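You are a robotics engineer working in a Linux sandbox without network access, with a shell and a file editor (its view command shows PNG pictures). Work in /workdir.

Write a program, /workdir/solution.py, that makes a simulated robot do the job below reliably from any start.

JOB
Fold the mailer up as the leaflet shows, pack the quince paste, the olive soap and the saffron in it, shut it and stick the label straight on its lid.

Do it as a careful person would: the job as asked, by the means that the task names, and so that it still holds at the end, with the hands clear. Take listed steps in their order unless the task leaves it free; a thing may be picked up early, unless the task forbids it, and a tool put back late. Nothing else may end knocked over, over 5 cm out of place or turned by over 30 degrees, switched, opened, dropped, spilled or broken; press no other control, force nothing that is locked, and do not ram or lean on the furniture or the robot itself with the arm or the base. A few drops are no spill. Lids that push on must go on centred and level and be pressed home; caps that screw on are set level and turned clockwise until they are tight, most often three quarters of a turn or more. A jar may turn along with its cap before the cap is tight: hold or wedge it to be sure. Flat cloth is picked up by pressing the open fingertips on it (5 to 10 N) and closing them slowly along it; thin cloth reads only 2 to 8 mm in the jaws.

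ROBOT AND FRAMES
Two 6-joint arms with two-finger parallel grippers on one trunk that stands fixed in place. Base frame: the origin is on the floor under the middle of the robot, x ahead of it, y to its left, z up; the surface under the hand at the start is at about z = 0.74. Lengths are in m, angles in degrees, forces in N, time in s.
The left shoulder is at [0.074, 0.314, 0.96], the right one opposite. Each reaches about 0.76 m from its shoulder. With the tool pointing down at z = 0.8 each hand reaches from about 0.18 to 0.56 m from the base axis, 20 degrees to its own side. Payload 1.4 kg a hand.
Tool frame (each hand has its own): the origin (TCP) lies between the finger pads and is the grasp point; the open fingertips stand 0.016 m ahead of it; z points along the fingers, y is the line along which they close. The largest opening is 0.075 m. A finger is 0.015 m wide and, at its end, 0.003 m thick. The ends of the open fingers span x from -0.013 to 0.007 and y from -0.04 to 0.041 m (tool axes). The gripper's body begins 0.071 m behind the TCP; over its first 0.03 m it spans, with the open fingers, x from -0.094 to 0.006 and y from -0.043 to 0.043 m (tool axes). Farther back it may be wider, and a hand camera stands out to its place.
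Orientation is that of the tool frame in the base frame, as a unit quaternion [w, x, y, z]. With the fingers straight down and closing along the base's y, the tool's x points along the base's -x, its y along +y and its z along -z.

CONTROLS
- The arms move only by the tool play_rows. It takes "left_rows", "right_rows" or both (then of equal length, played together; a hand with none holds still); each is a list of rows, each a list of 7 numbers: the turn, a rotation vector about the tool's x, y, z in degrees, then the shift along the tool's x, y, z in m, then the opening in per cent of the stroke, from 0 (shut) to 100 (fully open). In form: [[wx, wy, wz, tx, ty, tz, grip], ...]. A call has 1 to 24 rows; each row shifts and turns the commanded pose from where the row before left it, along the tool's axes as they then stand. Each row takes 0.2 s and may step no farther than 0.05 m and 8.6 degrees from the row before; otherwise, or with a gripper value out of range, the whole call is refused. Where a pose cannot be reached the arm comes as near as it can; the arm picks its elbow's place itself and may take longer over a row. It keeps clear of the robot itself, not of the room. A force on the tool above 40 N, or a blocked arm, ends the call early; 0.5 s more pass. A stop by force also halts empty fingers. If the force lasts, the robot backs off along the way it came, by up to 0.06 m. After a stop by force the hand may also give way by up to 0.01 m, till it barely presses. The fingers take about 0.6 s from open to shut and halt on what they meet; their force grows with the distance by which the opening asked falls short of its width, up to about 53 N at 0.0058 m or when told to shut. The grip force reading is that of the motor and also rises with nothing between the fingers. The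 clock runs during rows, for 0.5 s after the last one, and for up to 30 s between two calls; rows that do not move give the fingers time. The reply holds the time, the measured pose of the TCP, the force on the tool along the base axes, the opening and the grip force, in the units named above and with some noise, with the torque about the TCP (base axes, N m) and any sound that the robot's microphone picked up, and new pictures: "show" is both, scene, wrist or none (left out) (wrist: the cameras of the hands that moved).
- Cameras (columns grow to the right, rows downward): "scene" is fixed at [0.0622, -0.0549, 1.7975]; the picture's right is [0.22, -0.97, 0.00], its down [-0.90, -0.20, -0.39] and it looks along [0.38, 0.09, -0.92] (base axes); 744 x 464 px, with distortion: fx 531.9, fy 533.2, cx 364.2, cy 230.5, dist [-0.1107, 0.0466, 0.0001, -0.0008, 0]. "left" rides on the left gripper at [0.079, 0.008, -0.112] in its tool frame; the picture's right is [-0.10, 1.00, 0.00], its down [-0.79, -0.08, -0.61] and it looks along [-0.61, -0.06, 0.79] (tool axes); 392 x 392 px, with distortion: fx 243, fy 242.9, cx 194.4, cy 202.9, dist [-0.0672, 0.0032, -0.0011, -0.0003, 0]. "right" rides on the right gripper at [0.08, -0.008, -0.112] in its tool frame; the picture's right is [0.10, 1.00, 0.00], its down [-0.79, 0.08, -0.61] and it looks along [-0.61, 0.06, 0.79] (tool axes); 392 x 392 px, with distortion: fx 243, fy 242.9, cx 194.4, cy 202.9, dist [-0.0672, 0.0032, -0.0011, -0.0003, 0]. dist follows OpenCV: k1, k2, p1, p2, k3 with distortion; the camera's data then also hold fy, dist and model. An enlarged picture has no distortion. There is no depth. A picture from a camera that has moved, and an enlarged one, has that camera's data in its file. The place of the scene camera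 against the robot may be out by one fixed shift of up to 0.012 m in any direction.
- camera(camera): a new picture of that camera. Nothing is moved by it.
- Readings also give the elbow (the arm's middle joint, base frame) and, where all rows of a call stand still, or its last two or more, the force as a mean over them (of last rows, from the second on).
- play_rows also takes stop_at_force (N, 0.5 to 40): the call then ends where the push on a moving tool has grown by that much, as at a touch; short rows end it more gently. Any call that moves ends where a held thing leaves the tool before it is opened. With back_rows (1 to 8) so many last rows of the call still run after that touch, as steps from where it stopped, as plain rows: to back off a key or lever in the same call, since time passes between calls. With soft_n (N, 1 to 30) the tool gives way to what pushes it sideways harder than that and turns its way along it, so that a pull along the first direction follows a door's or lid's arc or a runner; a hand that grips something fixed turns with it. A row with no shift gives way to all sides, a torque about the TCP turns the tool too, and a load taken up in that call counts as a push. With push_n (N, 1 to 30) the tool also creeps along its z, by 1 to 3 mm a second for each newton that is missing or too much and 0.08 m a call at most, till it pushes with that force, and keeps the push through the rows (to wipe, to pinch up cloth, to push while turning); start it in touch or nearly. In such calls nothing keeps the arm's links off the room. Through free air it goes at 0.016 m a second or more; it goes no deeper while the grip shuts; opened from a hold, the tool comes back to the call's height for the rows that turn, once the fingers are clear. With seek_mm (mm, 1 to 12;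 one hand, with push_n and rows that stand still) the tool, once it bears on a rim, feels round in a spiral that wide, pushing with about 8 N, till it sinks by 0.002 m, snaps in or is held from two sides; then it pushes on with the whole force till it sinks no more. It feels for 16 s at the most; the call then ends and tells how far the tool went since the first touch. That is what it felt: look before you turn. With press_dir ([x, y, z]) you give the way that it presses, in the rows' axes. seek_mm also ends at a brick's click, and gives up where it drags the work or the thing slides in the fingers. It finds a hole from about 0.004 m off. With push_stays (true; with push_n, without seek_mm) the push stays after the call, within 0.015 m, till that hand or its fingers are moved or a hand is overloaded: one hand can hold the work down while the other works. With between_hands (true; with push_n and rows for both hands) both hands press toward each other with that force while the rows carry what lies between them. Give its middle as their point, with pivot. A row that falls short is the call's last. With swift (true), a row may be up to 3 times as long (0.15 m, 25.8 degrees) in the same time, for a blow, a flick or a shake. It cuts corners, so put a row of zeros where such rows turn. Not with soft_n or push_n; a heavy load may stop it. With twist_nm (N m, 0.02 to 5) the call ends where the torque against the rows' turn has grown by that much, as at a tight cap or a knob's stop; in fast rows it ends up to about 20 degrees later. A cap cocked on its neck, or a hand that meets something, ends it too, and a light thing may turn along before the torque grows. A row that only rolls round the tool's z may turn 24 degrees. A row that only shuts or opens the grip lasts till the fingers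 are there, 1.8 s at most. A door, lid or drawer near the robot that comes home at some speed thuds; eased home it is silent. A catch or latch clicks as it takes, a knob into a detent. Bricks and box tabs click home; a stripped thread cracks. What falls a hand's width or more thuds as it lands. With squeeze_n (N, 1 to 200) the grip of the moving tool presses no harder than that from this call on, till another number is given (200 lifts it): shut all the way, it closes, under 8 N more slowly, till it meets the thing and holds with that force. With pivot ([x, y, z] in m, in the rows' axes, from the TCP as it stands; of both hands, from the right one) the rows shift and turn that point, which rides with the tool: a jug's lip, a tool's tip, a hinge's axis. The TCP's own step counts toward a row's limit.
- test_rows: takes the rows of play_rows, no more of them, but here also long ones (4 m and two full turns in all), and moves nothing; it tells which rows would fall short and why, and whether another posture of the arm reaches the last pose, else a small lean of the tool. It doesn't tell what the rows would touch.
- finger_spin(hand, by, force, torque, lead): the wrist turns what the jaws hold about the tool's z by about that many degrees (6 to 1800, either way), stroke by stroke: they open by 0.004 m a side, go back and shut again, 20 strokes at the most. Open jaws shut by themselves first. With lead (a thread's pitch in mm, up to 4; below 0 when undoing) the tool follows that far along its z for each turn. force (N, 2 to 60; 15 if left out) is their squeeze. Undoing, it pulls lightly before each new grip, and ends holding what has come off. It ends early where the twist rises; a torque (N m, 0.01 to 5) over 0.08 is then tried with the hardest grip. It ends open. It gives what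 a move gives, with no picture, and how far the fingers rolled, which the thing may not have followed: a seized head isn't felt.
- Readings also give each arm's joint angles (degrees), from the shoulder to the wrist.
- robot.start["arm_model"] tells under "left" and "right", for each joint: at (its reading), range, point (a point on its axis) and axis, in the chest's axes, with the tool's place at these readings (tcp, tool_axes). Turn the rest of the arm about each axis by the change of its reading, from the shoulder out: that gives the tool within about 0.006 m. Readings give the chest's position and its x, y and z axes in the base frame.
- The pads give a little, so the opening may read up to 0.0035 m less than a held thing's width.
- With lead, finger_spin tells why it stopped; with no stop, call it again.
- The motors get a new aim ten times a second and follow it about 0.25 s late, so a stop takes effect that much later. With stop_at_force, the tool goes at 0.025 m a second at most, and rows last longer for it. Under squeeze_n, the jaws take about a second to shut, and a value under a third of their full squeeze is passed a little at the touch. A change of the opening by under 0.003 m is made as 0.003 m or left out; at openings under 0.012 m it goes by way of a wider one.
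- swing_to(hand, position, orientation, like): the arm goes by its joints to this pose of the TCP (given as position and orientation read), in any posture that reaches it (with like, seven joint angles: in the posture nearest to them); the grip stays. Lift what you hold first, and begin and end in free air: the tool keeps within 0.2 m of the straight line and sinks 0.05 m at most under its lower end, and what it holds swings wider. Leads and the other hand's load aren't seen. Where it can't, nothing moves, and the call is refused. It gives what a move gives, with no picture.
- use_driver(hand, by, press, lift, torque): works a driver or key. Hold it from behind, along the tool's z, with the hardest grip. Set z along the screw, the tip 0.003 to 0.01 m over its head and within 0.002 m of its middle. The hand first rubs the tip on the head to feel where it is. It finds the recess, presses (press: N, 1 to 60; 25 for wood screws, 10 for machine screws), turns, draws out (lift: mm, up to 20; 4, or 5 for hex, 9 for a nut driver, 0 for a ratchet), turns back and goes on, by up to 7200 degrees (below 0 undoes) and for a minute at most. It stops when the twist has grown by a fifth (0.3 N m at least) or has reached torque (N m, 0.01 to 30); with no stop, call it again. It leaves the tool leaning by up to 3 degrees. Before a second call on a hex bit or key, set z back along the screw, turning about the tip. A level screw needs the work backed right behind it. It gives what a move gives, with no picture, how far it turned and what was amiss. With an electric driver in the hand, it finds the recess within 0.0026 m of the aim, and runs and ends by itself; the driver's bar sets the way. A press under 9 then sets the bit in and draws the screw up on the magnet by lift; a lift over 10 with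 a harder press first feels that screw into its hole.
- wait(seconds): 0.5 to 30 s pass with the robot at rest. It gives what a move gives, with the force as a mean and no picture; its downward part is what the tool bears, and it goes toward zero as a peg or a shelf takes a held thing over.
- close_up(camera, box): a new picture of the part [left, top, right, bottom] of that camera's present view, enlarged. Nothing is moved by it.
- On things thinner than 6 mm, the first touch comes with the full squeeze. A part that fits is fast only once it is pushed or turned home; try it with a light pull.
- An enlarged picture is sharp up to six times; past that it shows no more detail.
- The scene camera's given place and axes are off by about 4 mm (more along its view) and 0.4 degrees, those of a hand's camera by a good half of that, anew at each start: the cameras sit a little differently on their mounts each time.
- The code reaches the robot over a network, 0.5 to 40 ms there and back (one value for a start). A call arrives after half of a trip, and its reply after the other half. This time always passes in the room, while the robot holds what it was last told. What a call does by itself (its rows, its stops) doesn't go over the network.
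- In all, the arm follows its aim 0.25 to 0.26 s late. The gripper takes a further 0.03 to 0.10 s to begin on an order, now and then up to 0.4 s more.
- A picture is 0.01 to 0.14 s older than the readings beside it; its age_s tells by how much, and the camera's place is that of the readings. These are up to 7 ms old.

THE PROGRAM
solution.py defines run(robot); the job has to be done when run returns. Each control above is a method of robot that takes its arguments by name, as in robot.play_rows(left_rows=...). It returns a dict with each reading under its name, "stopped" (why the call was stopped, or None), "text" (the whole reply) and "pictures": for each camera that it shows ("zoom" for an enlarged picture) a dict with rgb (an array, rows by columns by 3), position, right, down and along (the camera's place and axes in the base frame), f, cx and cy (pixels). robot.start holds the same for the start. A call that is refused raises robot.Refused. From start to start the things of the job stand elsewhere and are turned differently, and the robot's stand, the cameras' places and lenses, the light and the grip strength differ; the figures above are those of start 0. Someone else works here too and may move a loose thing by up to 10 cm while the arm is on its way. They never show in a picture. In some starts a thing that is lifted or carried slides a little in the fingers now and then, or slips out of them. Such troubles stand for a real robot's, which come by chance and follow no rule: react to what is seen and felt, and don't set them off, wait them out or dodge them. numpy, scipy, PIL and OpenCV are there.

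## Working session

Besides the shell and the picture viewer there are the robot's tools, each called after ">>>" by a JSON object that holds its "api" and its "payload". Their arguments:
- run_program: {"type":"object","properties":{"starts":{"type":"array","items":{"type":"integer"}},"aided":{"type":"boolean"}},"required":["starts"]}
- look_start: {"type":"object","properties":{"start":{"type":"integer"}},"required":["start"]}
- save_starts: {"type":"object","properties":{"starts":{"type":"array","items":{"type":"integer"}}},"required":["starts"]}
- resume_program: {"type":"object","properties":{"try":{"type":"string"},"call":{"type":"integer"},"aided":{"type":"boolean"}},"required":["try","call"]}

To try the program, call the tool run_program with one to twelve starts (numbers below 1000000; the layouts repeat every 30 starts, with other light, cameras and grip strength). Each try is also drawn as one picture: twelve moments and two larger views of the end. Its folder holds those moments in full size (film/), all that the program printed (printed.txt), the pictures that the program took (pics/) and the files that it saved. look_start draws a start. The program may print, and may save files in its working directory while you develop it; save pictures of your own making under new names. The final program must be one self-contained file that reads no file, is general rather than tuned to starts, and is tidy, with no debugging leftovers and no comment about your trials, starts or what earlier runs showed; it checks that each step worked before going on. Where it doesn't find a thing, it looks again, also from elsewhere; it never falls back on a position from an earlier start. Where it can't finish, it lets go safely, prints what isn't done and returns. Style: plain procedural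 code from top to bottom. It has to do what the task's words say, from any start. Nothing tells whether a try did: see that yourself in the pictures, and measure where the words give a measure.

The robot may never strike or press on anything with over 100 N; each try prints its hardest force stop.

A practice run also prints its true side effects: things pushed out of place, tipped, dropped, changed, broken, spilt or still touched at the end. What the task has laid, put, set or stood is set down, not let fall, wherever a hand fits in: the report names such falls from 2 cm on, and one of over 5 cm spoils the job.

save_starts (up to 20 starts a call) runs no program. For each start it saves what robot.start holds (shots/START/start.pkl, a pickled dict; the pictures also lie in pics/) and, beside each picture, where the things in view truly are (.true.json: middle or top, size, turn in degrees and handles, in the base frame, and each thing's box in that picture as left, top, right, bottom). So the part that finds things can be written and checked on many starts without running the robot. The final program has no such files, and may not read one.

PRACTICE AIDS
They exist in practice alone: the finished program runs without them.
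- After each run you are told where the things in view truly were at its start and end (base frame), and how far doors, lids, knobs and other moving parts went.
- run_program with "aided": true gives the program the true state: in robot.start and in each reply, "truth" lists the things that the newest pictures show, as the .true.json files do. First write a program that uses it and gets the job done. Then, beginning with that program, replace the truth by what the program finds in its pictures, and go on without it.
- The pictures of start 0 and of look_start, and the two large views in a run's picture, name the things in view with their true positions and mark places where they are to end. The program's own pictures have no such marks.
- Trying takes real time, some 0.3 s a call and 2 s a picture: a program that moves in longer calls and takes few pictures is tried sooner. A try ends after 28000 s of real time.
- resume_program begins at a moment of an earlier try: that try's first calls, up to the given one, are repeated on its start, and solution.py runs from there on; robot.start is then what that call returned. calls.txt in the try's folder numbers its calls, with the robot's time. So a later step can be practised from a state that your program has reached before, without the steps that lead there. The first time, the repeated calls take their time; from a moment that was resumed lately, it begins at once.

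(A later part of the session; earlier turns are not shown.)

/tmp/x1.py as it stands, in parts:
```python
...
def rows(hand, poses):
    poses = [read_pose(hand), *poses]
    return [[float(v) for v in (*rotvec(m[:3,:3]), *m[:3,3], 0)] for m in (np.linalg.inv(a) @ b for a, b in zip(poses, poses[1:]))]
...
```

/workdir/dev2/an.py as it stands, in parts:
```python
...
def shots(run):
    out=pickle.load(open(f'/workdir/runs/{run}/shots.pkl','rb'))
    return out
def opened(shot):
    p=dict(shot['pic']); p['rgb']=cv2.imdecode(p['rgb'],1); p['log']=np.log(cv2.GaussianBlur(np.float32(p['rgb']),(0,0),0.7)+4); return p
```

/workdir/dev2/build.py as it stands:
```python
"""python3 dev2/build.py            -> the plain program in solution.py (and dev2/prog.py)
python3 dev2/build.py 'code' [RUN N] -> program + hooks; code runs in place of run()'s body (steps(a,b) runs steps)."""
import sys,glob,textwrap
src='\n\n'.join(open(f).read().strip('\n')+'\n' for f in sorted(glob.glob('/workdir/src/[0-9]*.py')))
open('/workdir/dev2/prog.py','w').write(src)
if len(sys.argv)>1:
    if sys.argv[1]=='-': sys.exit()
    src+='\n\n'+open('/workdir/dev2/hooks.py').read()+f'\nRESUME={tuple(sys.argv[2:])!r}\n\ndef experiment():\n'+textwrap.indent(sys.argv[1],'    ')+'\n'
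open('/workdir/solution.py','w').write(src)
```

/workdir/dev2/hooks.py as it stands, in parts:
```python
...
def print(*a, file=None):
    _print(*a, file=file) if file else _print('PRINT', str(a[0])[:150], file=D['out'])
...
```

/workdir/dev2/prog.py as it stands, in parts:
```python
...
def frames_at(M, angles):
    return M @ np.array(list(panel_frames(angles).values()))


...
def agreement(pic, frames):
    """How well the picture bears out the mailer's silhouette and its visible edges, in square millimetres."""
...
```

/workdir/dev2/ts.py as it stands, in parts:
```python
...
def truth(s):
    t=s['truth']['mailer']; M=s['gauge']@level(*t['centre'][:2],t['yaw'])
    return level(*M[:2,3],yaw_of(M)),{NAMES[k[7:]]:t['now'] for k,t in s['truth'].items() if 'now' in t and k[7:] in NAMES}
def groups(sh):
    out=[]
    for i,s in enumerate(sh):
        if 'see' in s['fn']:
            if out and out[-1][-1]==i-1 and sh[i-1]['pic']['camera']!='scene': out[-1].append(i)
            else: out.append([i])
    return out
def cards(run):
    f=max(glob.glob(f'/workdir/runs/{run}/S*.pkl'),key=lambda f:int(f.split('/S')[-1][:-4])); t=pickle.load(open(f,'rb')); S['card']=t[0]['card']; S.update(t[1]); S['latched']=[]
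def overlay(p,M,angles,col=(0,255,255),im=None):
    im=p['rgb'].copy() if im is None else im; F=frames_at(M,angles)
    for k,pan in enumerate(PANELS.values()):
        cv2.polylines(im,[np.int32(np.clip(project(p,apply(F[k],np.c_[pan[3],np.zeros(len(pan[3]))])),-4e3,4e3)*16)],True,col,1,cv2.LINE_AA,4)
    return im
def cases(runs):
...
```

```bash
cd /workdir; cat src/3_vision.py
```

```text
# ---------------------------------------------------------------- pictures

def project(pic, points):
    d = np.asarray(points, float) - pic["position"]
    z = np.maximum(d @ pic["along"], 1e-3)
    x, y = d @ pic["right"] / z, d @ pic["down"] / z
    if "dist" in pic:
        k1, k2, p1, p2, k3 = pic["dist"]
        r2 = np.minimum(x * x + y * y, 2.5)
        k = 1 + r2 * (k1 + r2 * (k2 + r2 * k3))
        x, y = x * k + 2 * p1 * x * y + p2 * (r2 + 2 * x * x), y * k + p1 * (r2 + 2 * y * y) + 2 * p2 * x * y
    return np.stack([pic["cx"] + pic["f"] * x, pic["cy"] + pic.get("fy", pic["f"]) * y], -1)


def small_move(x):
    return frame(Rotation.from_rotvec(x[:3]).as_matrix(), x[3:6])


def camera_frame(pic):
    axes = np.column_stack([pic["right"], pic["down"], pic["along"]])
    return frame(Rotation.from_matrix(axes).as_matrix(), pic["position"])


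def placed(pic, C):
    return {**pic, "right": C[:3, 0], "down": C[:3, 1], "along": C[:3, 2], "position": C[:3, 3]}


def links(hand):
    """Points along an arm, from its shoulder to its fingers."""
    return np.vstack([chain(hand, joints(hand))[1][:5] + S[hand]["errors"][6:9], pose(hand)[:3, 3]])


def snapshot(camera, box=None):
    """A new picture with its log colours, its camera put where the calibration says it stands."""
    if box is None:
        pause(1)
        pic = call("camera", camera=camera)["pictures"][camera]
    else:
        pic = call("close_up", camera=camera, box=[float(v) for v in box])["pictures"]["zoom"]
    pic = {**pic, "log": np.log(cv2.GaussianBlur(np.float32(pic["rgb"]), (0, 0), 0.7) + 4), "camera": camera}
    if camera == "scene":
        return placed({**pic, "arms": [links(hand) for hand in HANDS]}, S["scene"]["correction"] @ camera_frame(pic))
    pic.update(read=read_joints(camera), mount=np.linalg.inv(read_pose(camera) @ TIP) @ camera_frame(pic))
    return placed(pic, pose(camera) @ pic["mount"] @ small_move(S[camera]["errors"][9:]))


def blocks_view(hand):
    """Whether the arm is parked between the scene camera and the place of work."""
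    eye, forearm = S["scene"]["position"], np.linspace(*links(hand)[2:4], 8)
    clear = np.linalg.norm(np.cross(forearm - eye, unit(np.array([0.41, 0.1, TABLE]) - eye)), axis=1).min()
    return clear < 0.16 and apart(aimed(hand), parked(hand))[0] < 0.05


def scene_of(points, margin=0.02):
    """An enlarged scene picture that holds these points; a parked arm that blocks the view is swung aside for it."""
    whole = placed(S["scene"], S["scene"]["correction"] @ camera_frame(S["scene"]))
    px = project(whole, points)
    size = np.array(whole["rgb"].shape[1::-1], float)
    half = size / 2 * np.clip(((np.ptp(px, axis=0) + 2 * margin * whole["f"]) / size).max(), 1 / 6, 1)
    middle = np.clip((px.min(0) + px.max(0)) / 2, half, size - half)
    blocking = [hand for hand in HANDS if blocks_view(hand)]
    for hand in blocking:
        fly(hand, hinge(shoulder(hand), UP, -75 * SIGN[hand]) @ parked(hand), hold=1)
    pic = snapshot("scene", np.r_[middle - half, middle + half])
    for hand in blocking:
        fly(hand, parked(hand), hold=1)
    return pic


def sample(image, px):
    px = np.asarray(px, np.float32)
    rows = px.reshape(-1, px.shape[-2], 2)
    values = cv2.remap(image, rows[..., 0], rows[..., 1], cv2.INTER_LINEAR, borderValue=(np.nan,) * 3)
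    return values.reshape(px.shape[:-1] + image.shape[2:])


def from_above(pic, centre, half, z, cell):
    """Log colours of the plane z on a square grid whose columns run along x and rows along y, and that grid."""
    ticks = np.arange(-half, half + cell / 2, cell)
    x, y = np.meshgrid(centre[0] + ticks, centre[1] + ticks)
    grid = np.stack([x, y, np.full_like(x, z)], -1)
    ahead = (grid - pic["position"]) @ pic["along"] > 0.02
    return np.where(ahead[..., None], sample(pic["log"], project(pic, grid)), np.nan), grid


def warmth(log):
    """Near zero on the robot and on paper, more on the card, most on the wood."""
    return log[..., 0] - log[..., 2]


def viewing(hand, target, lean=(0.1, 0.0), roll=0, distance=0.39):
    """A pose from which the hand's camera sees the target; lean is along and across the arm's line."""
    out = np.r_[target[:2], 0] - shoulder(hand)
    along = lean[0] + max(0.0, 2.6 * (np.linalg.norm(out) - 0.42))
    R = tool_axes(along * unit(out) + lean[1] * SIGN[hand] * np.cross(UP, unit(out)) - UP,
                  rot(UP, SIGN[hand] * roll) @ -out)
    return frame(R, target - R @ (np.array([0.08, 0, -0.128]) + distance * np.array([-0.4, 0, 0.92])))


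# ---------------------------------------------------------------- the flat blank, and calibrating on it

FINGERTIPS = np.array([(0.006, 0.0393, -0.0003), (0.006, -0.0393, -0.0003)])
ARM_PRIOR = np.r_[[3.0] * 6, [0.015] * 3, [0.004] * 3, 0.0015, 0.0015, 0.0025]
VIEWS = [((0.1, 0.0), 0), ((0.35, 0.4), 60), ((0.45, 0.0), -70), ((0.1, 0.5), 15), ((0.5, -0.1), 75), ((0.3, 0.3), -40)]


def match_blank(pic, centre, reach, yaws, cell=0.004):
    """The flat blank's likeliest pose within reach of centre (or None), and the card's warmth."""
    log, grid = from_above(pic, centre, 0.32 + reach, TABLE + CARD, cell)
    warm = warmth(log)
    lit = np.nan_to_num(log[..., 0]) > np.percentile(pic["log"][..., 0], 75) - 1.0
    counts, edges = np.histogram(warm[lit], np.arange(-0.5, 2.5, 0.02))
    counts = cv2.GaussianBlur(np.float32(counts)[None], (0, 0), 2)[0]
    peaks = [edges[i] + 0.01 for i in range(len(counts))
             if counts[i] == counts[max(i - 5, 0):i + 6].max() > 0.04 * counts.max()]
    best, found = 0.0, (None, None)
    for card in peaks:
        like = np.where(lit, np.exp(-((warm - card) / 0.13) ** 2), 0)
        wood = np.where(lit, np.clip((warm - card - 0.12) / 0.12, 0, 1), 0)
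        for yaw in yaws if wood.sum() > 0.1 * lit.sum() else ():
            inside = blank_mask(yaw, 0.32, cell)
            ring = cv2.dilate(inside, np.ones((13, 13), np.uint8)) - inside
            score = cv2.matchTemplate(np.float32(like - wood), np.float32(inside) - ring, cv2.TM_CCORR)
            _, peak, _, (col, row) = cv2.minMaxLoc(score / (inside.sum() + ring.sum()))
            if peak > best:
                best, found = peak, (level(*grid[row + len(ring) // 2, col + len(ring) // 2, :2], yaw), card)
    return found


def outline_edges(pic, M, card, span):
    """Where the blank's cut edge shows within span pixels of its place: points, pixel normals and pixels."""
    px = project(pic, apply(M, OUTLINE))
    along = project(pic, apply(M, OUTLINE + 0.001 * np.cross(UP, OUTWARD))) - px
    normal = along[:, ::-1] * [-1, 1] / (np.linalg.norm(along, axis=1)[:, None] + 1e-9)
    steps = np.arange(-span - 2, span + 2.01, 0.5)
    log = sample(pic["log"], px[:, None] + steps[None, :, None] * normal[:, None])
    warm, lit = warmth(log), log[..., 0] > np.percentile(pic["log"][..., 0], 75) - 1.0
    like = np.exp(-((warm - card) / 0.16) ** 2) * lit
    score = np.nan_to_num(np.clip(like[:, :-6] - like[:, 6:], 0, 1) * (warm[:, 6:] > warm[:, :-6]) * lit[:, 6:])
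    weight = score ** 4 * (np.abs(np.arange(score.shape[1]) - score.argmax(1)[:, None]) < 5)
    offset = weight @ steps[3:-3] / (weight.sum(1) + 1e-9)
    seen = (score.max(1) > 0.4) & ((apply(M, OUTLINE) - pic["position"]) @ pic["along"] > 0.05)
    return OUTLINE[seen], normal[seen], (px + offset[:, None] * normal)[seen]


def misfit(pic, M, edges):
    points, normal, px = edges
    return ((project(pic, apply(M, points)) - px) * normal).sum(1)


def fit_blank(pic, M, card, spans, tilt):
    """The blank's pose refined on its outline, or None; the camera's attitude may be out by `tilt` radians."""
    x, prior = np.zeros(6), np.array([tilt, tilt, 0.2, 0.05, 0.05, 0.2 * tilt])
    for span in spans:
        edges = outline_edges(pic, M @ small_move(x), card, span)
        if len(edges[0]) < 40:
            return None
        x = least_squares(lambda x: np.r_[misfit(pic, M @ small_move(x), edges), x / prior], x,
                          loss="cauchy", f_scale=max(span / 6, 0.6), x_scale=prior).x
    M = M @ small_move(x)
    shown = sample(pic["log"], project(pic, apply(M, OUTLINE)))[:, 0] > np.percentile(pic["log"][..., 0], 75) - 0.8
    return M if (np.abs(misfit(pic, M, edges)) < 1.2).sum() > 0.6 * max(shown.sum(), 80) else None


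def spot_blank(tilt):
    """The flat blank's pose as the scene camera shows it; an arm that may hide it is moved."""
    table = np.array([(x, y, TABLE) for x in (0.15, 0.78) for y in (-0.3, 0.45)])
    for height in (0.0, 0.1, -0.1):
        if height:
            fly("left", *(raised(parked(hand), height) for hand in HANDS), hold=1)
        M, card = match_blank(scene_of(table, 0), (0.43, 0.08), 0.24, range(0, 360, 6))
        seen = None if M is None else fit_blank(scene_of(apply(M, OUTLINE)), M, card, (16, 8, 4, 3), tilt)
        if seen is not None:
            S["card"]["scene"] = card
            return seen
    raise Trouble("the flat mailer is not to be seen")


def find_blank():
    """Looks for the flat blank and tells whether it lies where it was thought to."""
    before, seen = S["M"], spot_blank(0.002)
    S["M"] = level(*seen[:2, 3], yaw_of(seen))
    return np.all(np.less(apart(before, S["M"]), (0.002, 0.7)))


def fingertip_pixels(pictures, expected):
    """The open fingers' ends in a hand's pictures, where they alone stay dark; None if they aren't clear."""
    grey = np.float32(np.percentile([pic["rgb"][..., 0] for pic in pictures], 75, axis=0))
    found = []
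    for u, v in expected:
        patch = cv2.resize(cv2.getRectSubPix(grey, (41, 41), (float(u), float(v) + 6)), None, fx=4, fy=4)
        dark, light = np.percentile(patch, [5, 70])
        _, parts = cv2.connectedComponents(np.uint8(patch < (dark + light) / 2))
        rows, cols = np.nonzero(parts == np.bincount(parts[-1], minlength=2)[1:].argmax() + 1)
        if light < 1.8 * dark or not len(rows) or rows.min() == 0:
            return None
        found.append((u + (cols[rows < rows.min() + 12].mean() - 81.5) / 4, v + 6 + (rows.min() - 81.5) / 4))
    return np.array(found)


def calibrate(hand):
    """Fits the arm's errors to its sightings of the blank, and tells how badly each of them agrees."""
    arm, first = S[hand], S[hand]["sightings"][0][0]
    tips = fingertip_pixels([s[0] for s in arm["sightings"]], project(placed(first, first["mount"]), FINGERTIPS))
    flexed = [pic["read"] + FLEX * torques(hand, pic["read"], NO_FORCE, 1.0) for pic, _, _ in arm["sightings"]]

    def residuals(x):
        out = [x / ARM_PRIOR]
        for q, (pic, seen, M) in zip(flexed, arm["sightings"]):
            C = shift(x[6:9]) @ chain(hand, q + x[:6])[0] @ TIP @ pic["mount"] @ small_move(x[9:])
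            D = np.linalg.inv(M) @ C @ np.linalg.inv(camera_frame(pic)) @ seen
            out += [D[:3, 3] / 0.001, rotvec(D[:3, :3]) / 0.25]
        if tips is not None:
            out.append(np.ravel(project(placed(first, first["mount"] @ small_move(x[9:])), FINGERTIPS) - tips) / 0.7)
        return np.concatenate(out)
    fit = least_squares(residuals, arm["errors"], x_scale=ARM_PRIOR)
    arm.update(aim=arm["aim"] + fit.x[:6] - arm["errors"][:6], errors=fit.x)
    return np.abs(fit.fun[15:15 + 6 * len(flexed)]).reshape(-1, 6).max(1)


def sight(hand, views):
    """Calibrates an arm on views of the flat blank; views of a blank that has moved meanwhile are taken again."""
    sightings, kept = S[hand]["sightings"], len(S[hand]["sightings"])
    for _ in range(3):
        for lean, roll in views:
            T = viewing(hand, apply(S["M"], 0.03 * Y), lean, roll)
            if best_joints(hand, T)[1] > 1:
                continue
            fly(hand, T, gap=STROKE)
            pic = snapshot(hand)
            M, card = match_blank(pic, S["M"][:2, 3], 0.06, yaw_of(S["M"]) + np.arange(-9, 10, 3))
            seen = None if M is None else fit_blank(pic, M, card, (24, 16, 10, 6, 3, 3), 0.08)
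            if seen is not None:
                S["card"][hand] = card
                sightings.append((pic, seen, S["M"]))
                calibrate(hand)
        fly(hand, parked(hand), hold=1)
        if not find_blank():
            del sightings[kept:]
        elif len(sightings) >= kept + 2:
            break
        else:
            views = VIEWS
    require(len(sightings) >= 2, f"the {hand} camera doesn't show the mailer")
    while (misses := calibrate(hand)).max() > 5 and len(sightings) > 2:
        sightings.pop(misses.argmax())


def survey():
    """Takes the flat blank for the measure of all things: the scene camera and both arms are set by it."""
    park()
    seen = spot_blank(0.01)
    S["M"] = level(*seen[:2, 3], yaw_of(seen))
    S["scene"]["correction"] = S["M"] @ np.linalg.inv(seen)
    for hand in HANDS:
        sight(hand, VIEWS[:3])


# ---------------------------------------------------------------- the cartons and the label

HEIGHTS = {**dict.fromkeys(CARTONS, TABLE), "label": TABLE + 0.075}
FEEDER = shift([0, 0.041, -0.075])


def ramp(value, low, high):
    return np.clip((np.nan_to_num(value, nan=low) - low) / (high - low), 0, 1)


def likeness(name, log, pic):
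    """How much these log colours look like the thing's, from 0 to 1."""
    wood = pic["log"][::4, ::4][warmth(pic["log"][::4, ::4]) > 0.55]
    wood = np.median(wood, axis=0) if len(wood) else np.array([5.0, 4.65, 4.2])
    red, yellow, light = log[..., 0] - log[..., 1], log[..., 1] - log[..., 2], log[..., 0] - wood[0]
    if name == "quince paste":
        return ramp(yellow - wood[1] + wood[2], 0.15, 0.3) * ramp(red, 0.2, 0.3) * ramp(light, -0.9, -0.6)
    if name == "olive soap":
        return ramp(yellow - red, 0.25, 0.4) * ramp(-red, -0.1, 0.0) * ramp(light, -1.8, -1.4)
    if name == "saffron":
        return ramp(red - yellow, 0.1, 0.3) * ramp(red, 0.35, 0.45) * ramp(light, -1.4, -1.0)
    grey = ramp(-warmth(log), -0.4, -0.25)
    return grey * (ramp(light, -0.1, 0.15) if name == "label" else ramp(-light, 0.1, 0.4))


def filled(shape, px):
    """A mask of the pixels' convex hull."""
    hull = cv2.convexHull(np.int32(np.clip(px, -4e3, 4e3) * 16))
    return cv2.fillConvexPoly(np.zeros(shape, np.uint8), hull, 1, shift=4)


def arms_in(pic, count, thickness):
    """A mask of where so many links of each arm, from the shoulder on, may stand in a scene picture."""
    mask, block = np.zeros(pic["log"].shape[:2], np.uint8), corners(thickness) - thickness / 2 * UP
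    for points in pic["arms"]:
        for a, b in zip(points[:count], points[1:]):
            mask |= filled(mask.shape, project(pic, np.vstack([a + block, b + block])))
    return mask


def climb(score, x, steps, rounds):
    """Raises score(x) by trying each number up and down by its step, and halves the steps `rounds` times."""
    x, best = np.array(x, float), score(x)
    for scale in 0.5 ** np.arange(rounds):
        for _ in range(8):
            before = best
            for move in np.vstack([np.diag(steps), -np.diag(steps)]) * scale:
                if (value := score(x + move)) > best:
                    x, best = x + move, value
            if best == before:
                break
    return x, best


def stances(name):
    """The thing's length, width and height as it lies flat and, for a carton, as it stands on a side or an end."""
    a, b, c = SIZES[name]
    return [(a, b, c), (a, c, b), (b, c, a)] if name in CARTONS else [(a, b, c)]


def match_thing(name, pic, centre, reach, cell=0.003):
    """The thing's likeliest pose within reach of centre, or None."""
    log, grid = from_above(pic, centre, reach + 0.12, HEIGHTS[name] + 0.8 * SIZES[name][2], cell)
    like = cv2.morphologyEx(np.float32(likeness(name, log, pic)), cv2.MORPH_CLOSE, np.ones((3, 3)))
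    best, found, n = 0.25, None, round(0.12 / cell)
    for yaw in range(0, 360 if name == "label" else 180, 12):
        def mask(thing, T=np.eye(4)):
            return filled((2 * n + 1,) * 2, apply(level(0, 0, yaw) @ T, corners(SIZES[thing]))[:, :2] / cell + n)
        inside = mask(name)
        ring = cv2.dilate(inside, np.ones((11, 11), np.uint8)) - cv2.dilate(inside, np.ones((5, 5), np.uint8))
        score = cv2.matchTemplate(like, np.float32(inside / inside.sum() - 1.5 * ring / ring.sum()), cv2.TM_CCORR)
        if name == "label":
            dark = mask("feeder", FEEDER) * (1 - inside) - 0.3 * ring * (1 - mask("feeder", FEEDER))
            dark = np.float32(dark / np.maximum(dark, 0).sum())
            score *= cv2.matchTemplate(np.float32(likeness("feeder", log, pic)), dark, cv2.TM_CCORR).clip(0)
        _, peak, _, (col, row) = cv2.minMaxLoc(score)
        if peak > best:
            best, found = peak, level(*grid[row + n, col + n, :2], yaw, HEIGHTS[name])
    return found


def fit_thing(name, pic, T, least=0.75):
    """The thing's pose and stance refined on its colour, or None if less than that share of it shows."""
    width = int(np.ptp(project(pic, apply(T, corners(SIZES[name]))), axis=0).max() / 10) | 1
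    like = cv2.morphologyEx(np.float32(likeness(name, pic["log"], pic)), cv2.MORPH_CLOSE, np.ones((width, width)))

    def pixels(x, size):
        return project(pic, apply(T @ level(*x, 0), corners(size)))

    def cover(x, size):
        mask = filled(like.shape, pixels(x, size))
        return (cv2.mean(like, mask)[0] - 0.45) * cv2.countNonZero(mask) * (1 if size == SIZES[name] else 0.92)
    fits = [(*climb(lambda x: cover(x, size), (0, 0, turn), (0.004, 0.004, 5), 5), size) for size in stances(name)
            for turn in ((0,) if size == SIZES[name] else (0, 90))]
    x, _, size = max(fits, key=lambda fit: fit[1])
    px, T = pixels(x, size), T @ level(*x, 0)
    whole = np.all((px > -2) & (px < np.add(like.shape[::-1], 2))) and cv2.mean(like, filled(like.shape, px))[0] > least
    return (T, size) if whole and (name in CARTONS or stands_out(name, pic, T)) else None


def stands_out(name, pic, T, times=3):
    """Whether so many times more of the thing's colour shows at T than beside it; glare may wash out its top."""
    like = likeness(name, pic["log"], pic)
    near, far = (filled(like.shape, project(pic, apply(T, corners(np.add(SIZES[name], (margin, margin, 0))))))
                 for margin in (0.014, 0.05))
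    return like[near > 0].sum() > max(0.05 * near.sum(), times * like[far > near].sum())


def unmistakable(name, pic, T, size):
    """Whether the thing lies flat and alone and shows print on its top, as furniture of its colour does not."""
    top = corners(np.multiply(size, (0.6, 0.6, 0))) + size[2] * UP
    green = pic["log"][filled(pic["log"].shape[:2], project(pic, apply(T, top))) > 0, 1]
    return size == SIZES[name] and green.std() > 0.04 and stands_out(name, pic, T, 16)


def look_from_above(name, centre, reach):
    """The thing's pose and stance if the scene camera leaves no doubt of them, and the likeliest place for it."""
    area = apply(shift([*centre, TABLE]), corners([2 * reach, 2 * reach, 0.08]))
    T = match_thing(name, scene_of(area, 0), centre, reach)
    if T is None:
        return None, []
    pic = scene_of(apply(T, corners(SIZES[name])), 0.04)
    seen = fit_thing(name, pic, T)
    return seen if seen and unmistakable(name, pic, *seen) else None, [T[:2, 3]]


def look_with(hand, name, centre, reach):
    """The thing's pose and stance if the hand's camera leaves no doubt of them or shows them twice, else None."""
    found = seen = None
    for lean in ((0.1, 0.0), (0.1, 0.4), (0.45, 0.0)):
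        views = [T for roll in (0, 70) if fits(hand, T := viewing(hand, np.r_[centre, TABLE], lean, roll), STROKE)]
        if found or not views:
            continue
        fly(hand, views[0], gap=STROKE)
        pic = snapshot(hand)
        T = match_thing(name, pic, centre, reach)
        if T is None:
            break
        earlier, seen, centre, reach = seen, fit_thing(name, pic, T), T[:2, 3], 0.06
        if seen and (unmistakable(name, pic, *seen) or earlier and apart(earlier[0], seen[0])[0] < 0.012):
            found = seen
    fly(hand, parked(hand), hold=1)
    return found


def find(name):
    """Finds a carton or the label with the scene camera, or else with the hands' cameras."""
    known = [S["things"][name][0][:2, 3]] if name in S["things"] else []
    seen, hints = None, []
    for centre, reach in [*((centre, 0.13) for centre in known), ((0.47, 0.08), 0.56)]:
        if not seen:
            seen, hint = look_from_above(name, centre, reach)
            hints += hint
    stations = [(0.38, 0.44), (0.56, 0.36), (0.3, 0.22), (0.3, -0.1), (0.55, -0.15), (0.4, -0.28)]
    for centre in known + hints + stations[::1 if name in CARTONS[:2] else -1]:
        seen = seen or look_with("left" if centre[1] > 0.05 else "right", name, centre, 0.2)
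    require(seen, f"the {name} is not to be seen")
    S["things"][name] = seen
    if name == "label":
        S["things"]["feeder"] = seen[0] @ FEEDER, SIZES["feeder"]
    return seen[0]


def find_leaflet():
    """Points on the table where the white leaflet begins, beyond the place of work."""
    pic = scene_of(apply(shift([0.7, 0.15, TABLE]), corners([0.3, 0.7, 0])), 0)
    log, grid = from_above(pic, (0.9, 0.15), 0.32, TABLE, 0.008)
    white = (warmth(log) < S["card"]["scene"] - 0.2) & (log[..., 0] > np.median(pic["log"][..., 0]) - 0.35)
    white &= sample(np.float32(arms_in(pic, 5, 0.16)), project(pic, grid)) < 0.5
    white = cv2.morphologyEx(np.uint8(white), cv2.MORPH_OPEN, np.ones((2, 2)))
    return grid[(white > 0) & (grid[..., 0] < 0.8) & (grid[..., 1] > -0.05)]
```

```bash
cd /workdir; cat dev2/an.py; cat > /tmp/ov.py <<'EOF'
import sys; sys.path[:0]=['/workdir/dev2','/workdir/dev']
from ts import *
run=sys.argv[1]; ns=[int(a) for a in sys.argv[3:]]
sh=shots(run); cards(run); rows=[]
for g in groups(sh):
    s=sh[g[-1]]
    if not any(abs(s['n']-n)<=1 for n in ns): continue
    Mt,at_=truth(s); row=[]
    for i in g:
        p=opened(sh[i]); a=p['rgb']; b=overlay(p,Mt,at_,(0,255,0))
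        for im in (a,b): row.append(cv2.resize(im,(int(im.shape[1]*392/im.shape[0]),392),interpolation=cv2.INTER_AREA))
    rows.append(np.hstack(row))
w=max(r.shape[1] for r in rows); im=np.vstack([np.pad(r,((0,0),(0,w-r.shape[1]),(0,0))) for r in rows])
cv2.imwrite(sys.argv[2],im[...,::-1]); print(im.shape)
EOF
python3 dev2/build.py - ; python3 /tmp/ov.py 115_start234 /tmp/x.png 612 680 712
```

```text
import sys,pickle,glob,types; sys.path[:0]=['/workdir/dev2','/workdir/dev']
import prog as P
from prog import *
np.set_printoptions(precision=1,suppress=True,linewidth=200)
def load(run,n):
    s,arms,d=pickle.load(open(f'/workdir/runs/{run}/S{n}.pkl','rb')); S.clear(); S.update(s); S.update(arms); return d
def log(run): return {e['n']:e for e in pickle.load(open(f'/workdir/runs/{run}/log.pkl','rb'))}
def shots(run):
    out=pickle.load(open(f'/workdir/runs/{run}/shots.pkl','rb'))
    return out
def opened(shot):
    p=dict(shot['pic']); p['rgb']=cv2.imdecode(p['rgb'],1); p['log']=np.log(cv2.GaussianBlur(np.float32(p['rgb']),(0,0),0.7)+4); return p
(1176, 2046, 3)
```

View /tmp/x.png

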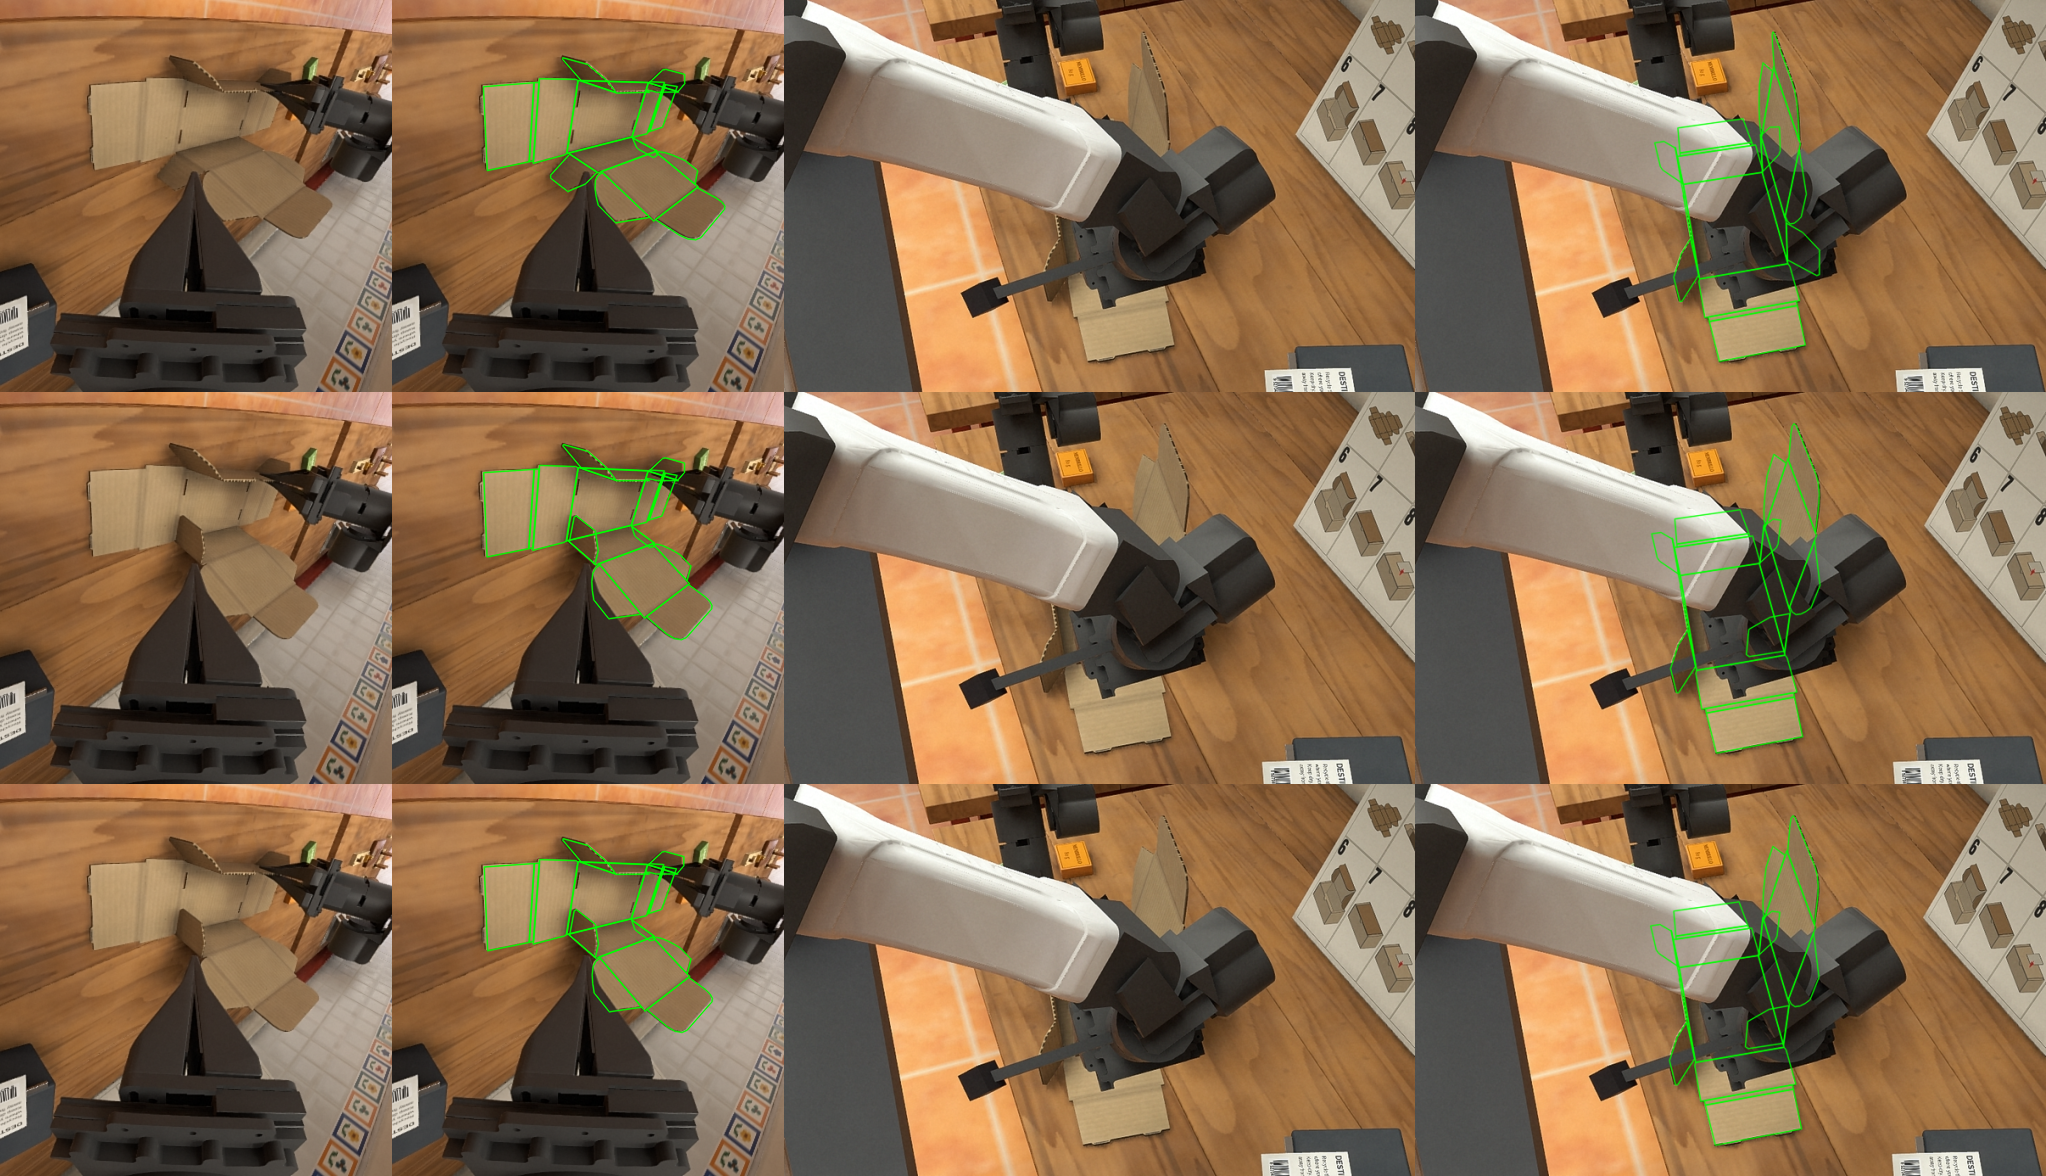

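```bash
cd /workdir; cat > /tmp/ev.py <<'EOF'
import sys; sys.path[:0]=['/workdir/dev2','/workdir/dev']
from ts import *
run=sys.argv[1]; ns=[int(a) for a in sys.argv[4:]]; ear=sys.argv[3]
sh=shots(run); rows=[]
for r,g,M0,start,ask,Mt,at_,pics in cases([run]):
    if not any(abs(sh[g[-1]]['n']-n)<=1 for n in ns): continue
    row=[]
    for p in pics:
        c=np.uint8(np.clip(127+127*p['card'],0,255)); 
        for im in (p['rgb'],overlay(p,Mt,at_,(0,255,0),np.dstack([c]*3))):
            row.append(cv2.resize(im,(int(im.shape[1]*500/im.shape[0]),500),interpolation=cv2.INTER_CUBIC))
        if ear!='-':
            print(p['camera'],[(a,int(agreement(p,frames_at(Mt,{**at_,ear:a}))-agreement(p,frames_at(Mt,at_)))) for a in range(-60,112,10)])
    rows.append(np.hstack(row))
w=max(r.shape[1] for r in rows); im=np.vstack([np.pad(r,((0,0),(0,w-r.shape[1]),(0,0))) for r in rows])
cv2.imwrite(sys.argv[2],im[...,::-1]); print(im.shape)
EOF
python3 /tmp/ev.py 115_start234 /tmp/x.png "right front ear" 612 712
```

```text
right [(-60, -1951), (-50, -1347), (-40, -483), (-30, -52), (-20, -82), (-10, 717), (0, 545), (10, 466), (20, 419), (30, 400), (40, 393), (50, 395), (60, 405), (70, 442), (80, 476), (90, 478), (100, 480), (110, 485)]
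scene [(-60, -415), (-50, -338), (-40, -171), (-30, -51), (-20, -168), (-10, -63), (0, 333), (10, 204), (20, 175), (30, 198), (40, 218), (50, 191), (60, 185), (70, 151), (80, 136), (90, 127), (100, 157), (110, 121)]
right [(-60, -2009), (-50, -1438), (-40, -592), (-30, -70), (-20, -10), (-10, 770), (0, 613), (10, 546), (20, 508), (30, 476), (40, 465), (50, 460), (60, 468), (70, 515), (80, 555), (90, 556), (100, 559), (110, 563)]
scene [(-60, -376), (-50, -283), (-40, -138), (-30, -108), (-20, -160), (-10, -47), (0, 320), (10, 178), (20, 144), (30, 222), (40, 187), (50, 177), (60, 114), (70, 147), (80, 125), (90, 113), (100, 137), (110, 109)]
(1000, 2610, 3)
```

View /tmp/x.png

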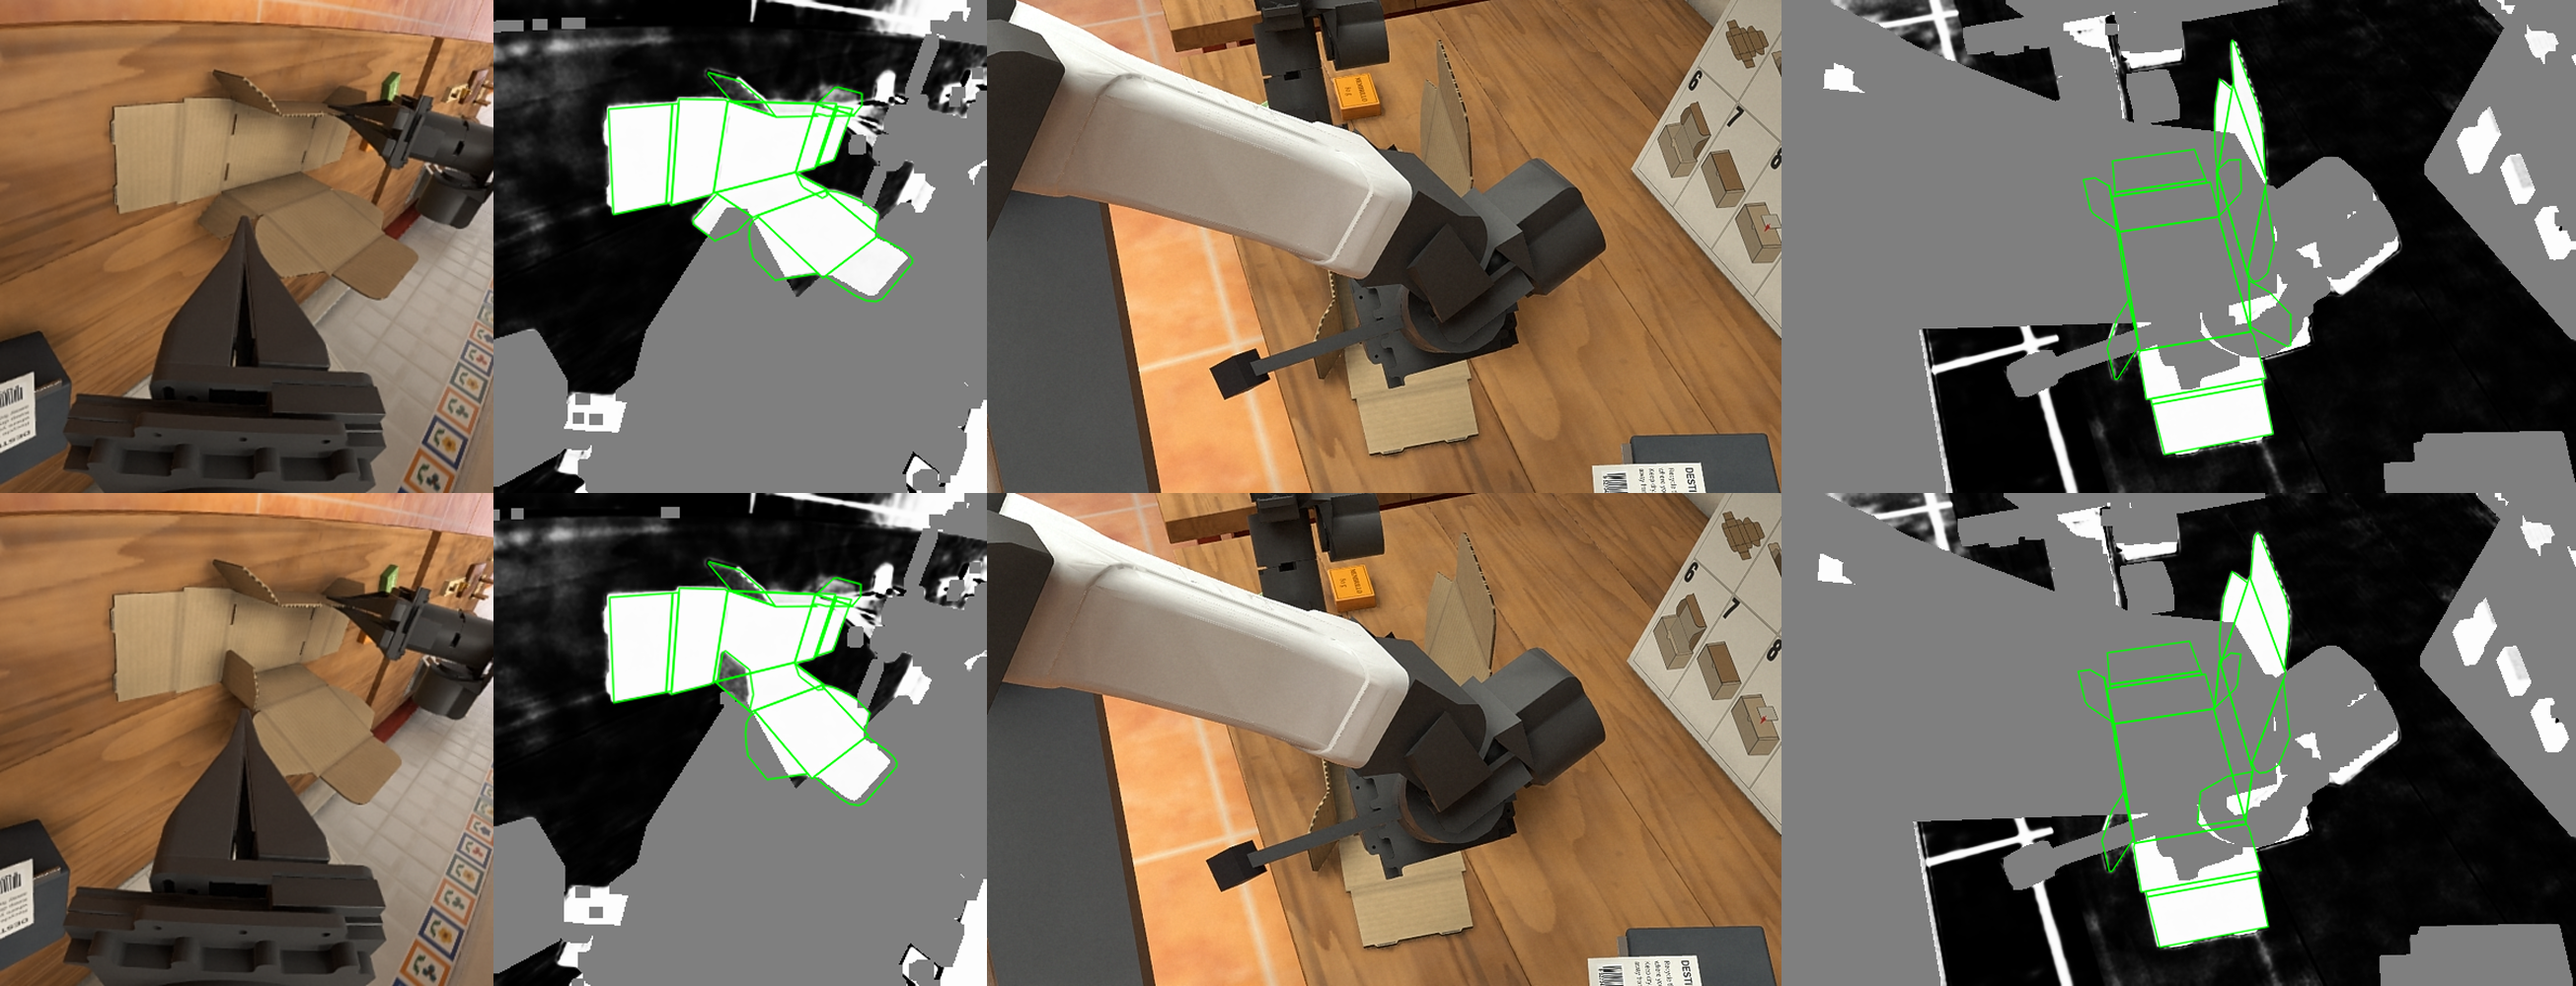

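```bash
cd /workdir; python3 /tmp/ev.py 115_start230 /tmp/x.png - 435 457; cat src/7_close.py | sed -n '/the label/,$p' | tail -n 150
```

```text
(1000, 3610, 3)
# ---------------------------------------------------------------- the label

LABEL_PLACE = np.array([0.017, 0.0, 0.064])


def label_grip(pitch, turn):
    """The hand's pose on the label's free end, in the label's frame; it is pitched, then turned in the jaws' plane."""
    return frame(rot(X, -pitch) @ rot(UP, turn) @ tool_axes(Y, X), [0, -0.029, 0.003])


def laying(turn, slope, pitch, height=0.0):
    """The hand's pose with the label's far end over its place on the lid and its near end raised by the slope."""
    far = LABEL_PLACE + [0, 0.042, height]
    return S["M"] @ frame(label_grip(pitch, turn)[:3, :3], far + rot(X, -slope) @ (-0.071 * Y))


def label_near(L, least):
    """The label's pose if the scene camera shows that share of it near L, else None."""
    seen = fit_thing("label", scene_of(apply(L, corners(SIZES["label"])), 0.04), L, least)
    return seen and seen[0]


def take_label():
    """Pinches the end that overhangs the feeder and peels the label off; returns the hand's turn on it."""
    L = find("label")
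    grips = [(pitch, turn) for pitch in (30, 40, 50) for turn in (-15, 0, -25, 15)]

    def awkwardness(grip):
        way = [L @ shift([0, -back, up]) @ label_grip(*grip)
               for back, up in ((0.02, 0.1), (0.03, 0.03), (0, 0), (0, 0.11))]
        miss = max(best_joints("right", T)[1] for T in (*way, laying(grip[1], 30, 30, 0.05), laying(grip[1], 8, 26)))
        elbow = best_joints("right", way[2])[0][2]
        return max(miss, 0.2), not fits("right", way[2], 0.03, but=["label", "feeder"]), -min(elbow, 35)
    pitch, turn = min(grips, key=awkwardness)

    def moved(back, up):
        return L @ shift([0, -back, up]) @ label_grip(pitch, turn)
    fly("right", [moved(0.02, 0.1), moved(0.03, 0.03)], gap=0.034)
    go("right", [moved(0.022, 0), moved(0, 0)], step=0.01, hold=6, feel="right")
    stay("right", 0.0, squeeze_n=15, hold=2)
    go("right", [moved(-0.003, 0.012), moved(-0.008, 0.03), moved(-0.01, 0.055)], step=0.004)
    go("right", moved(0, 0.11), step=0.015)
    fly("right", laying(turn, 30, 30, 0.05))
    require(label_near(L, 0.75) is None, "the label stays on its feeder")
    return turn


def lay_label(turn):
    """Lays the label down from its far end on; the left hand keeps it there while the right slides off the glue."""
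    go("right", laying(turn, 30, 30, 0.015), hold=3)
    drooping, off_course = hinge(-0.029 * Y, X, -6), shift((pose("right") - aimed("right"))[:3, 3] - 0.001 * UP)
    due = S["M"] @ shift(LABEL_PLACE + [0, 0.042, 0.015]) @ hinge(0 * X, X, -30) @ shift(-0.042 * Y) @ drooping
    due = off_course @ due
    seen, mend = label_near(due, 0.55), np.eye(4)
    if seen is not None:
        flat = level(*due[:2, 3], yaw_of(due))
        error = np.linalg.inv(flat) @ seen
        mend = flat @ level(-error[0, 3], 0, -yaw_of(error), 0) @ np.linalg.inv(flat)
    down = [laying(turn, 30, 30, 0.015)] * 6 + [laying(turn, slope, max(slope, 26)) for slope in (30, 20, 12, 8)]
    go("right", [mend @ T for T in down], step=0.004, hold=1, feel="right")
    press("left", LABEL_PLACE + 0.016 * Y, [0.6, -0.25, -0.8], 7, (0, 0, 0.04), camera=0.3 * Y - X)
    end = aimed("right")
    go("right", end, gap=0.006, hold=2)
    go("right", [shifted(end, [0, -0.016, 0.002]), shifted(end, [0, -0.026, 0.004])], step=0.004)
    unpress("left", (-0.05, 0.02, 0.04))
    go("right", [shifted(end, [0.01, -0.028, 0.025]), shifted(end, [0.1, -0.01, 0.06])], step=0.02)
    fly("right", parked("right"))


def press_label():
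    """Dabs the label down along its whole length."""
    def over(y, height):
        return finger(at(LABEL_PLACE + [0, y, height], [0.05, 0.25, -1], -Y), x=0.006)
    fly("left", over(0.012, 0.02), gap=0.03)
    for y in (0.012, -0.001, -0.013, -0.025, -0.037, 0.025, 0.037):
        dab = [(over(y, -0.001), -8 * UP)] * 3
        go("left", [over(y, 0.008), over(y, 0.002), over(y, 0), *dab, over(y, 0), over(y, 0.008)], step=0.012)
    go("left", over(0, 0.05), step=0.02)
    park()


def stick_label():
    place = S["M"] @ shift(LABEL_PLACE)
    park()
    if label_near(place, 0.6) is None:
        lay_label(take_label())
    press_label()
    seen = label_near(place, 0.6)
    if seen is None:
        fly("left", standby("left"), hold=1)
        seen, _ = fit_thing("label", snapshot("left"), place, 0.6) or (None, None)
        park()
    require(seen is not None, "the label is not on the lid")
    require(apart(seen, place)[1] < 6, "the label is askew")
```

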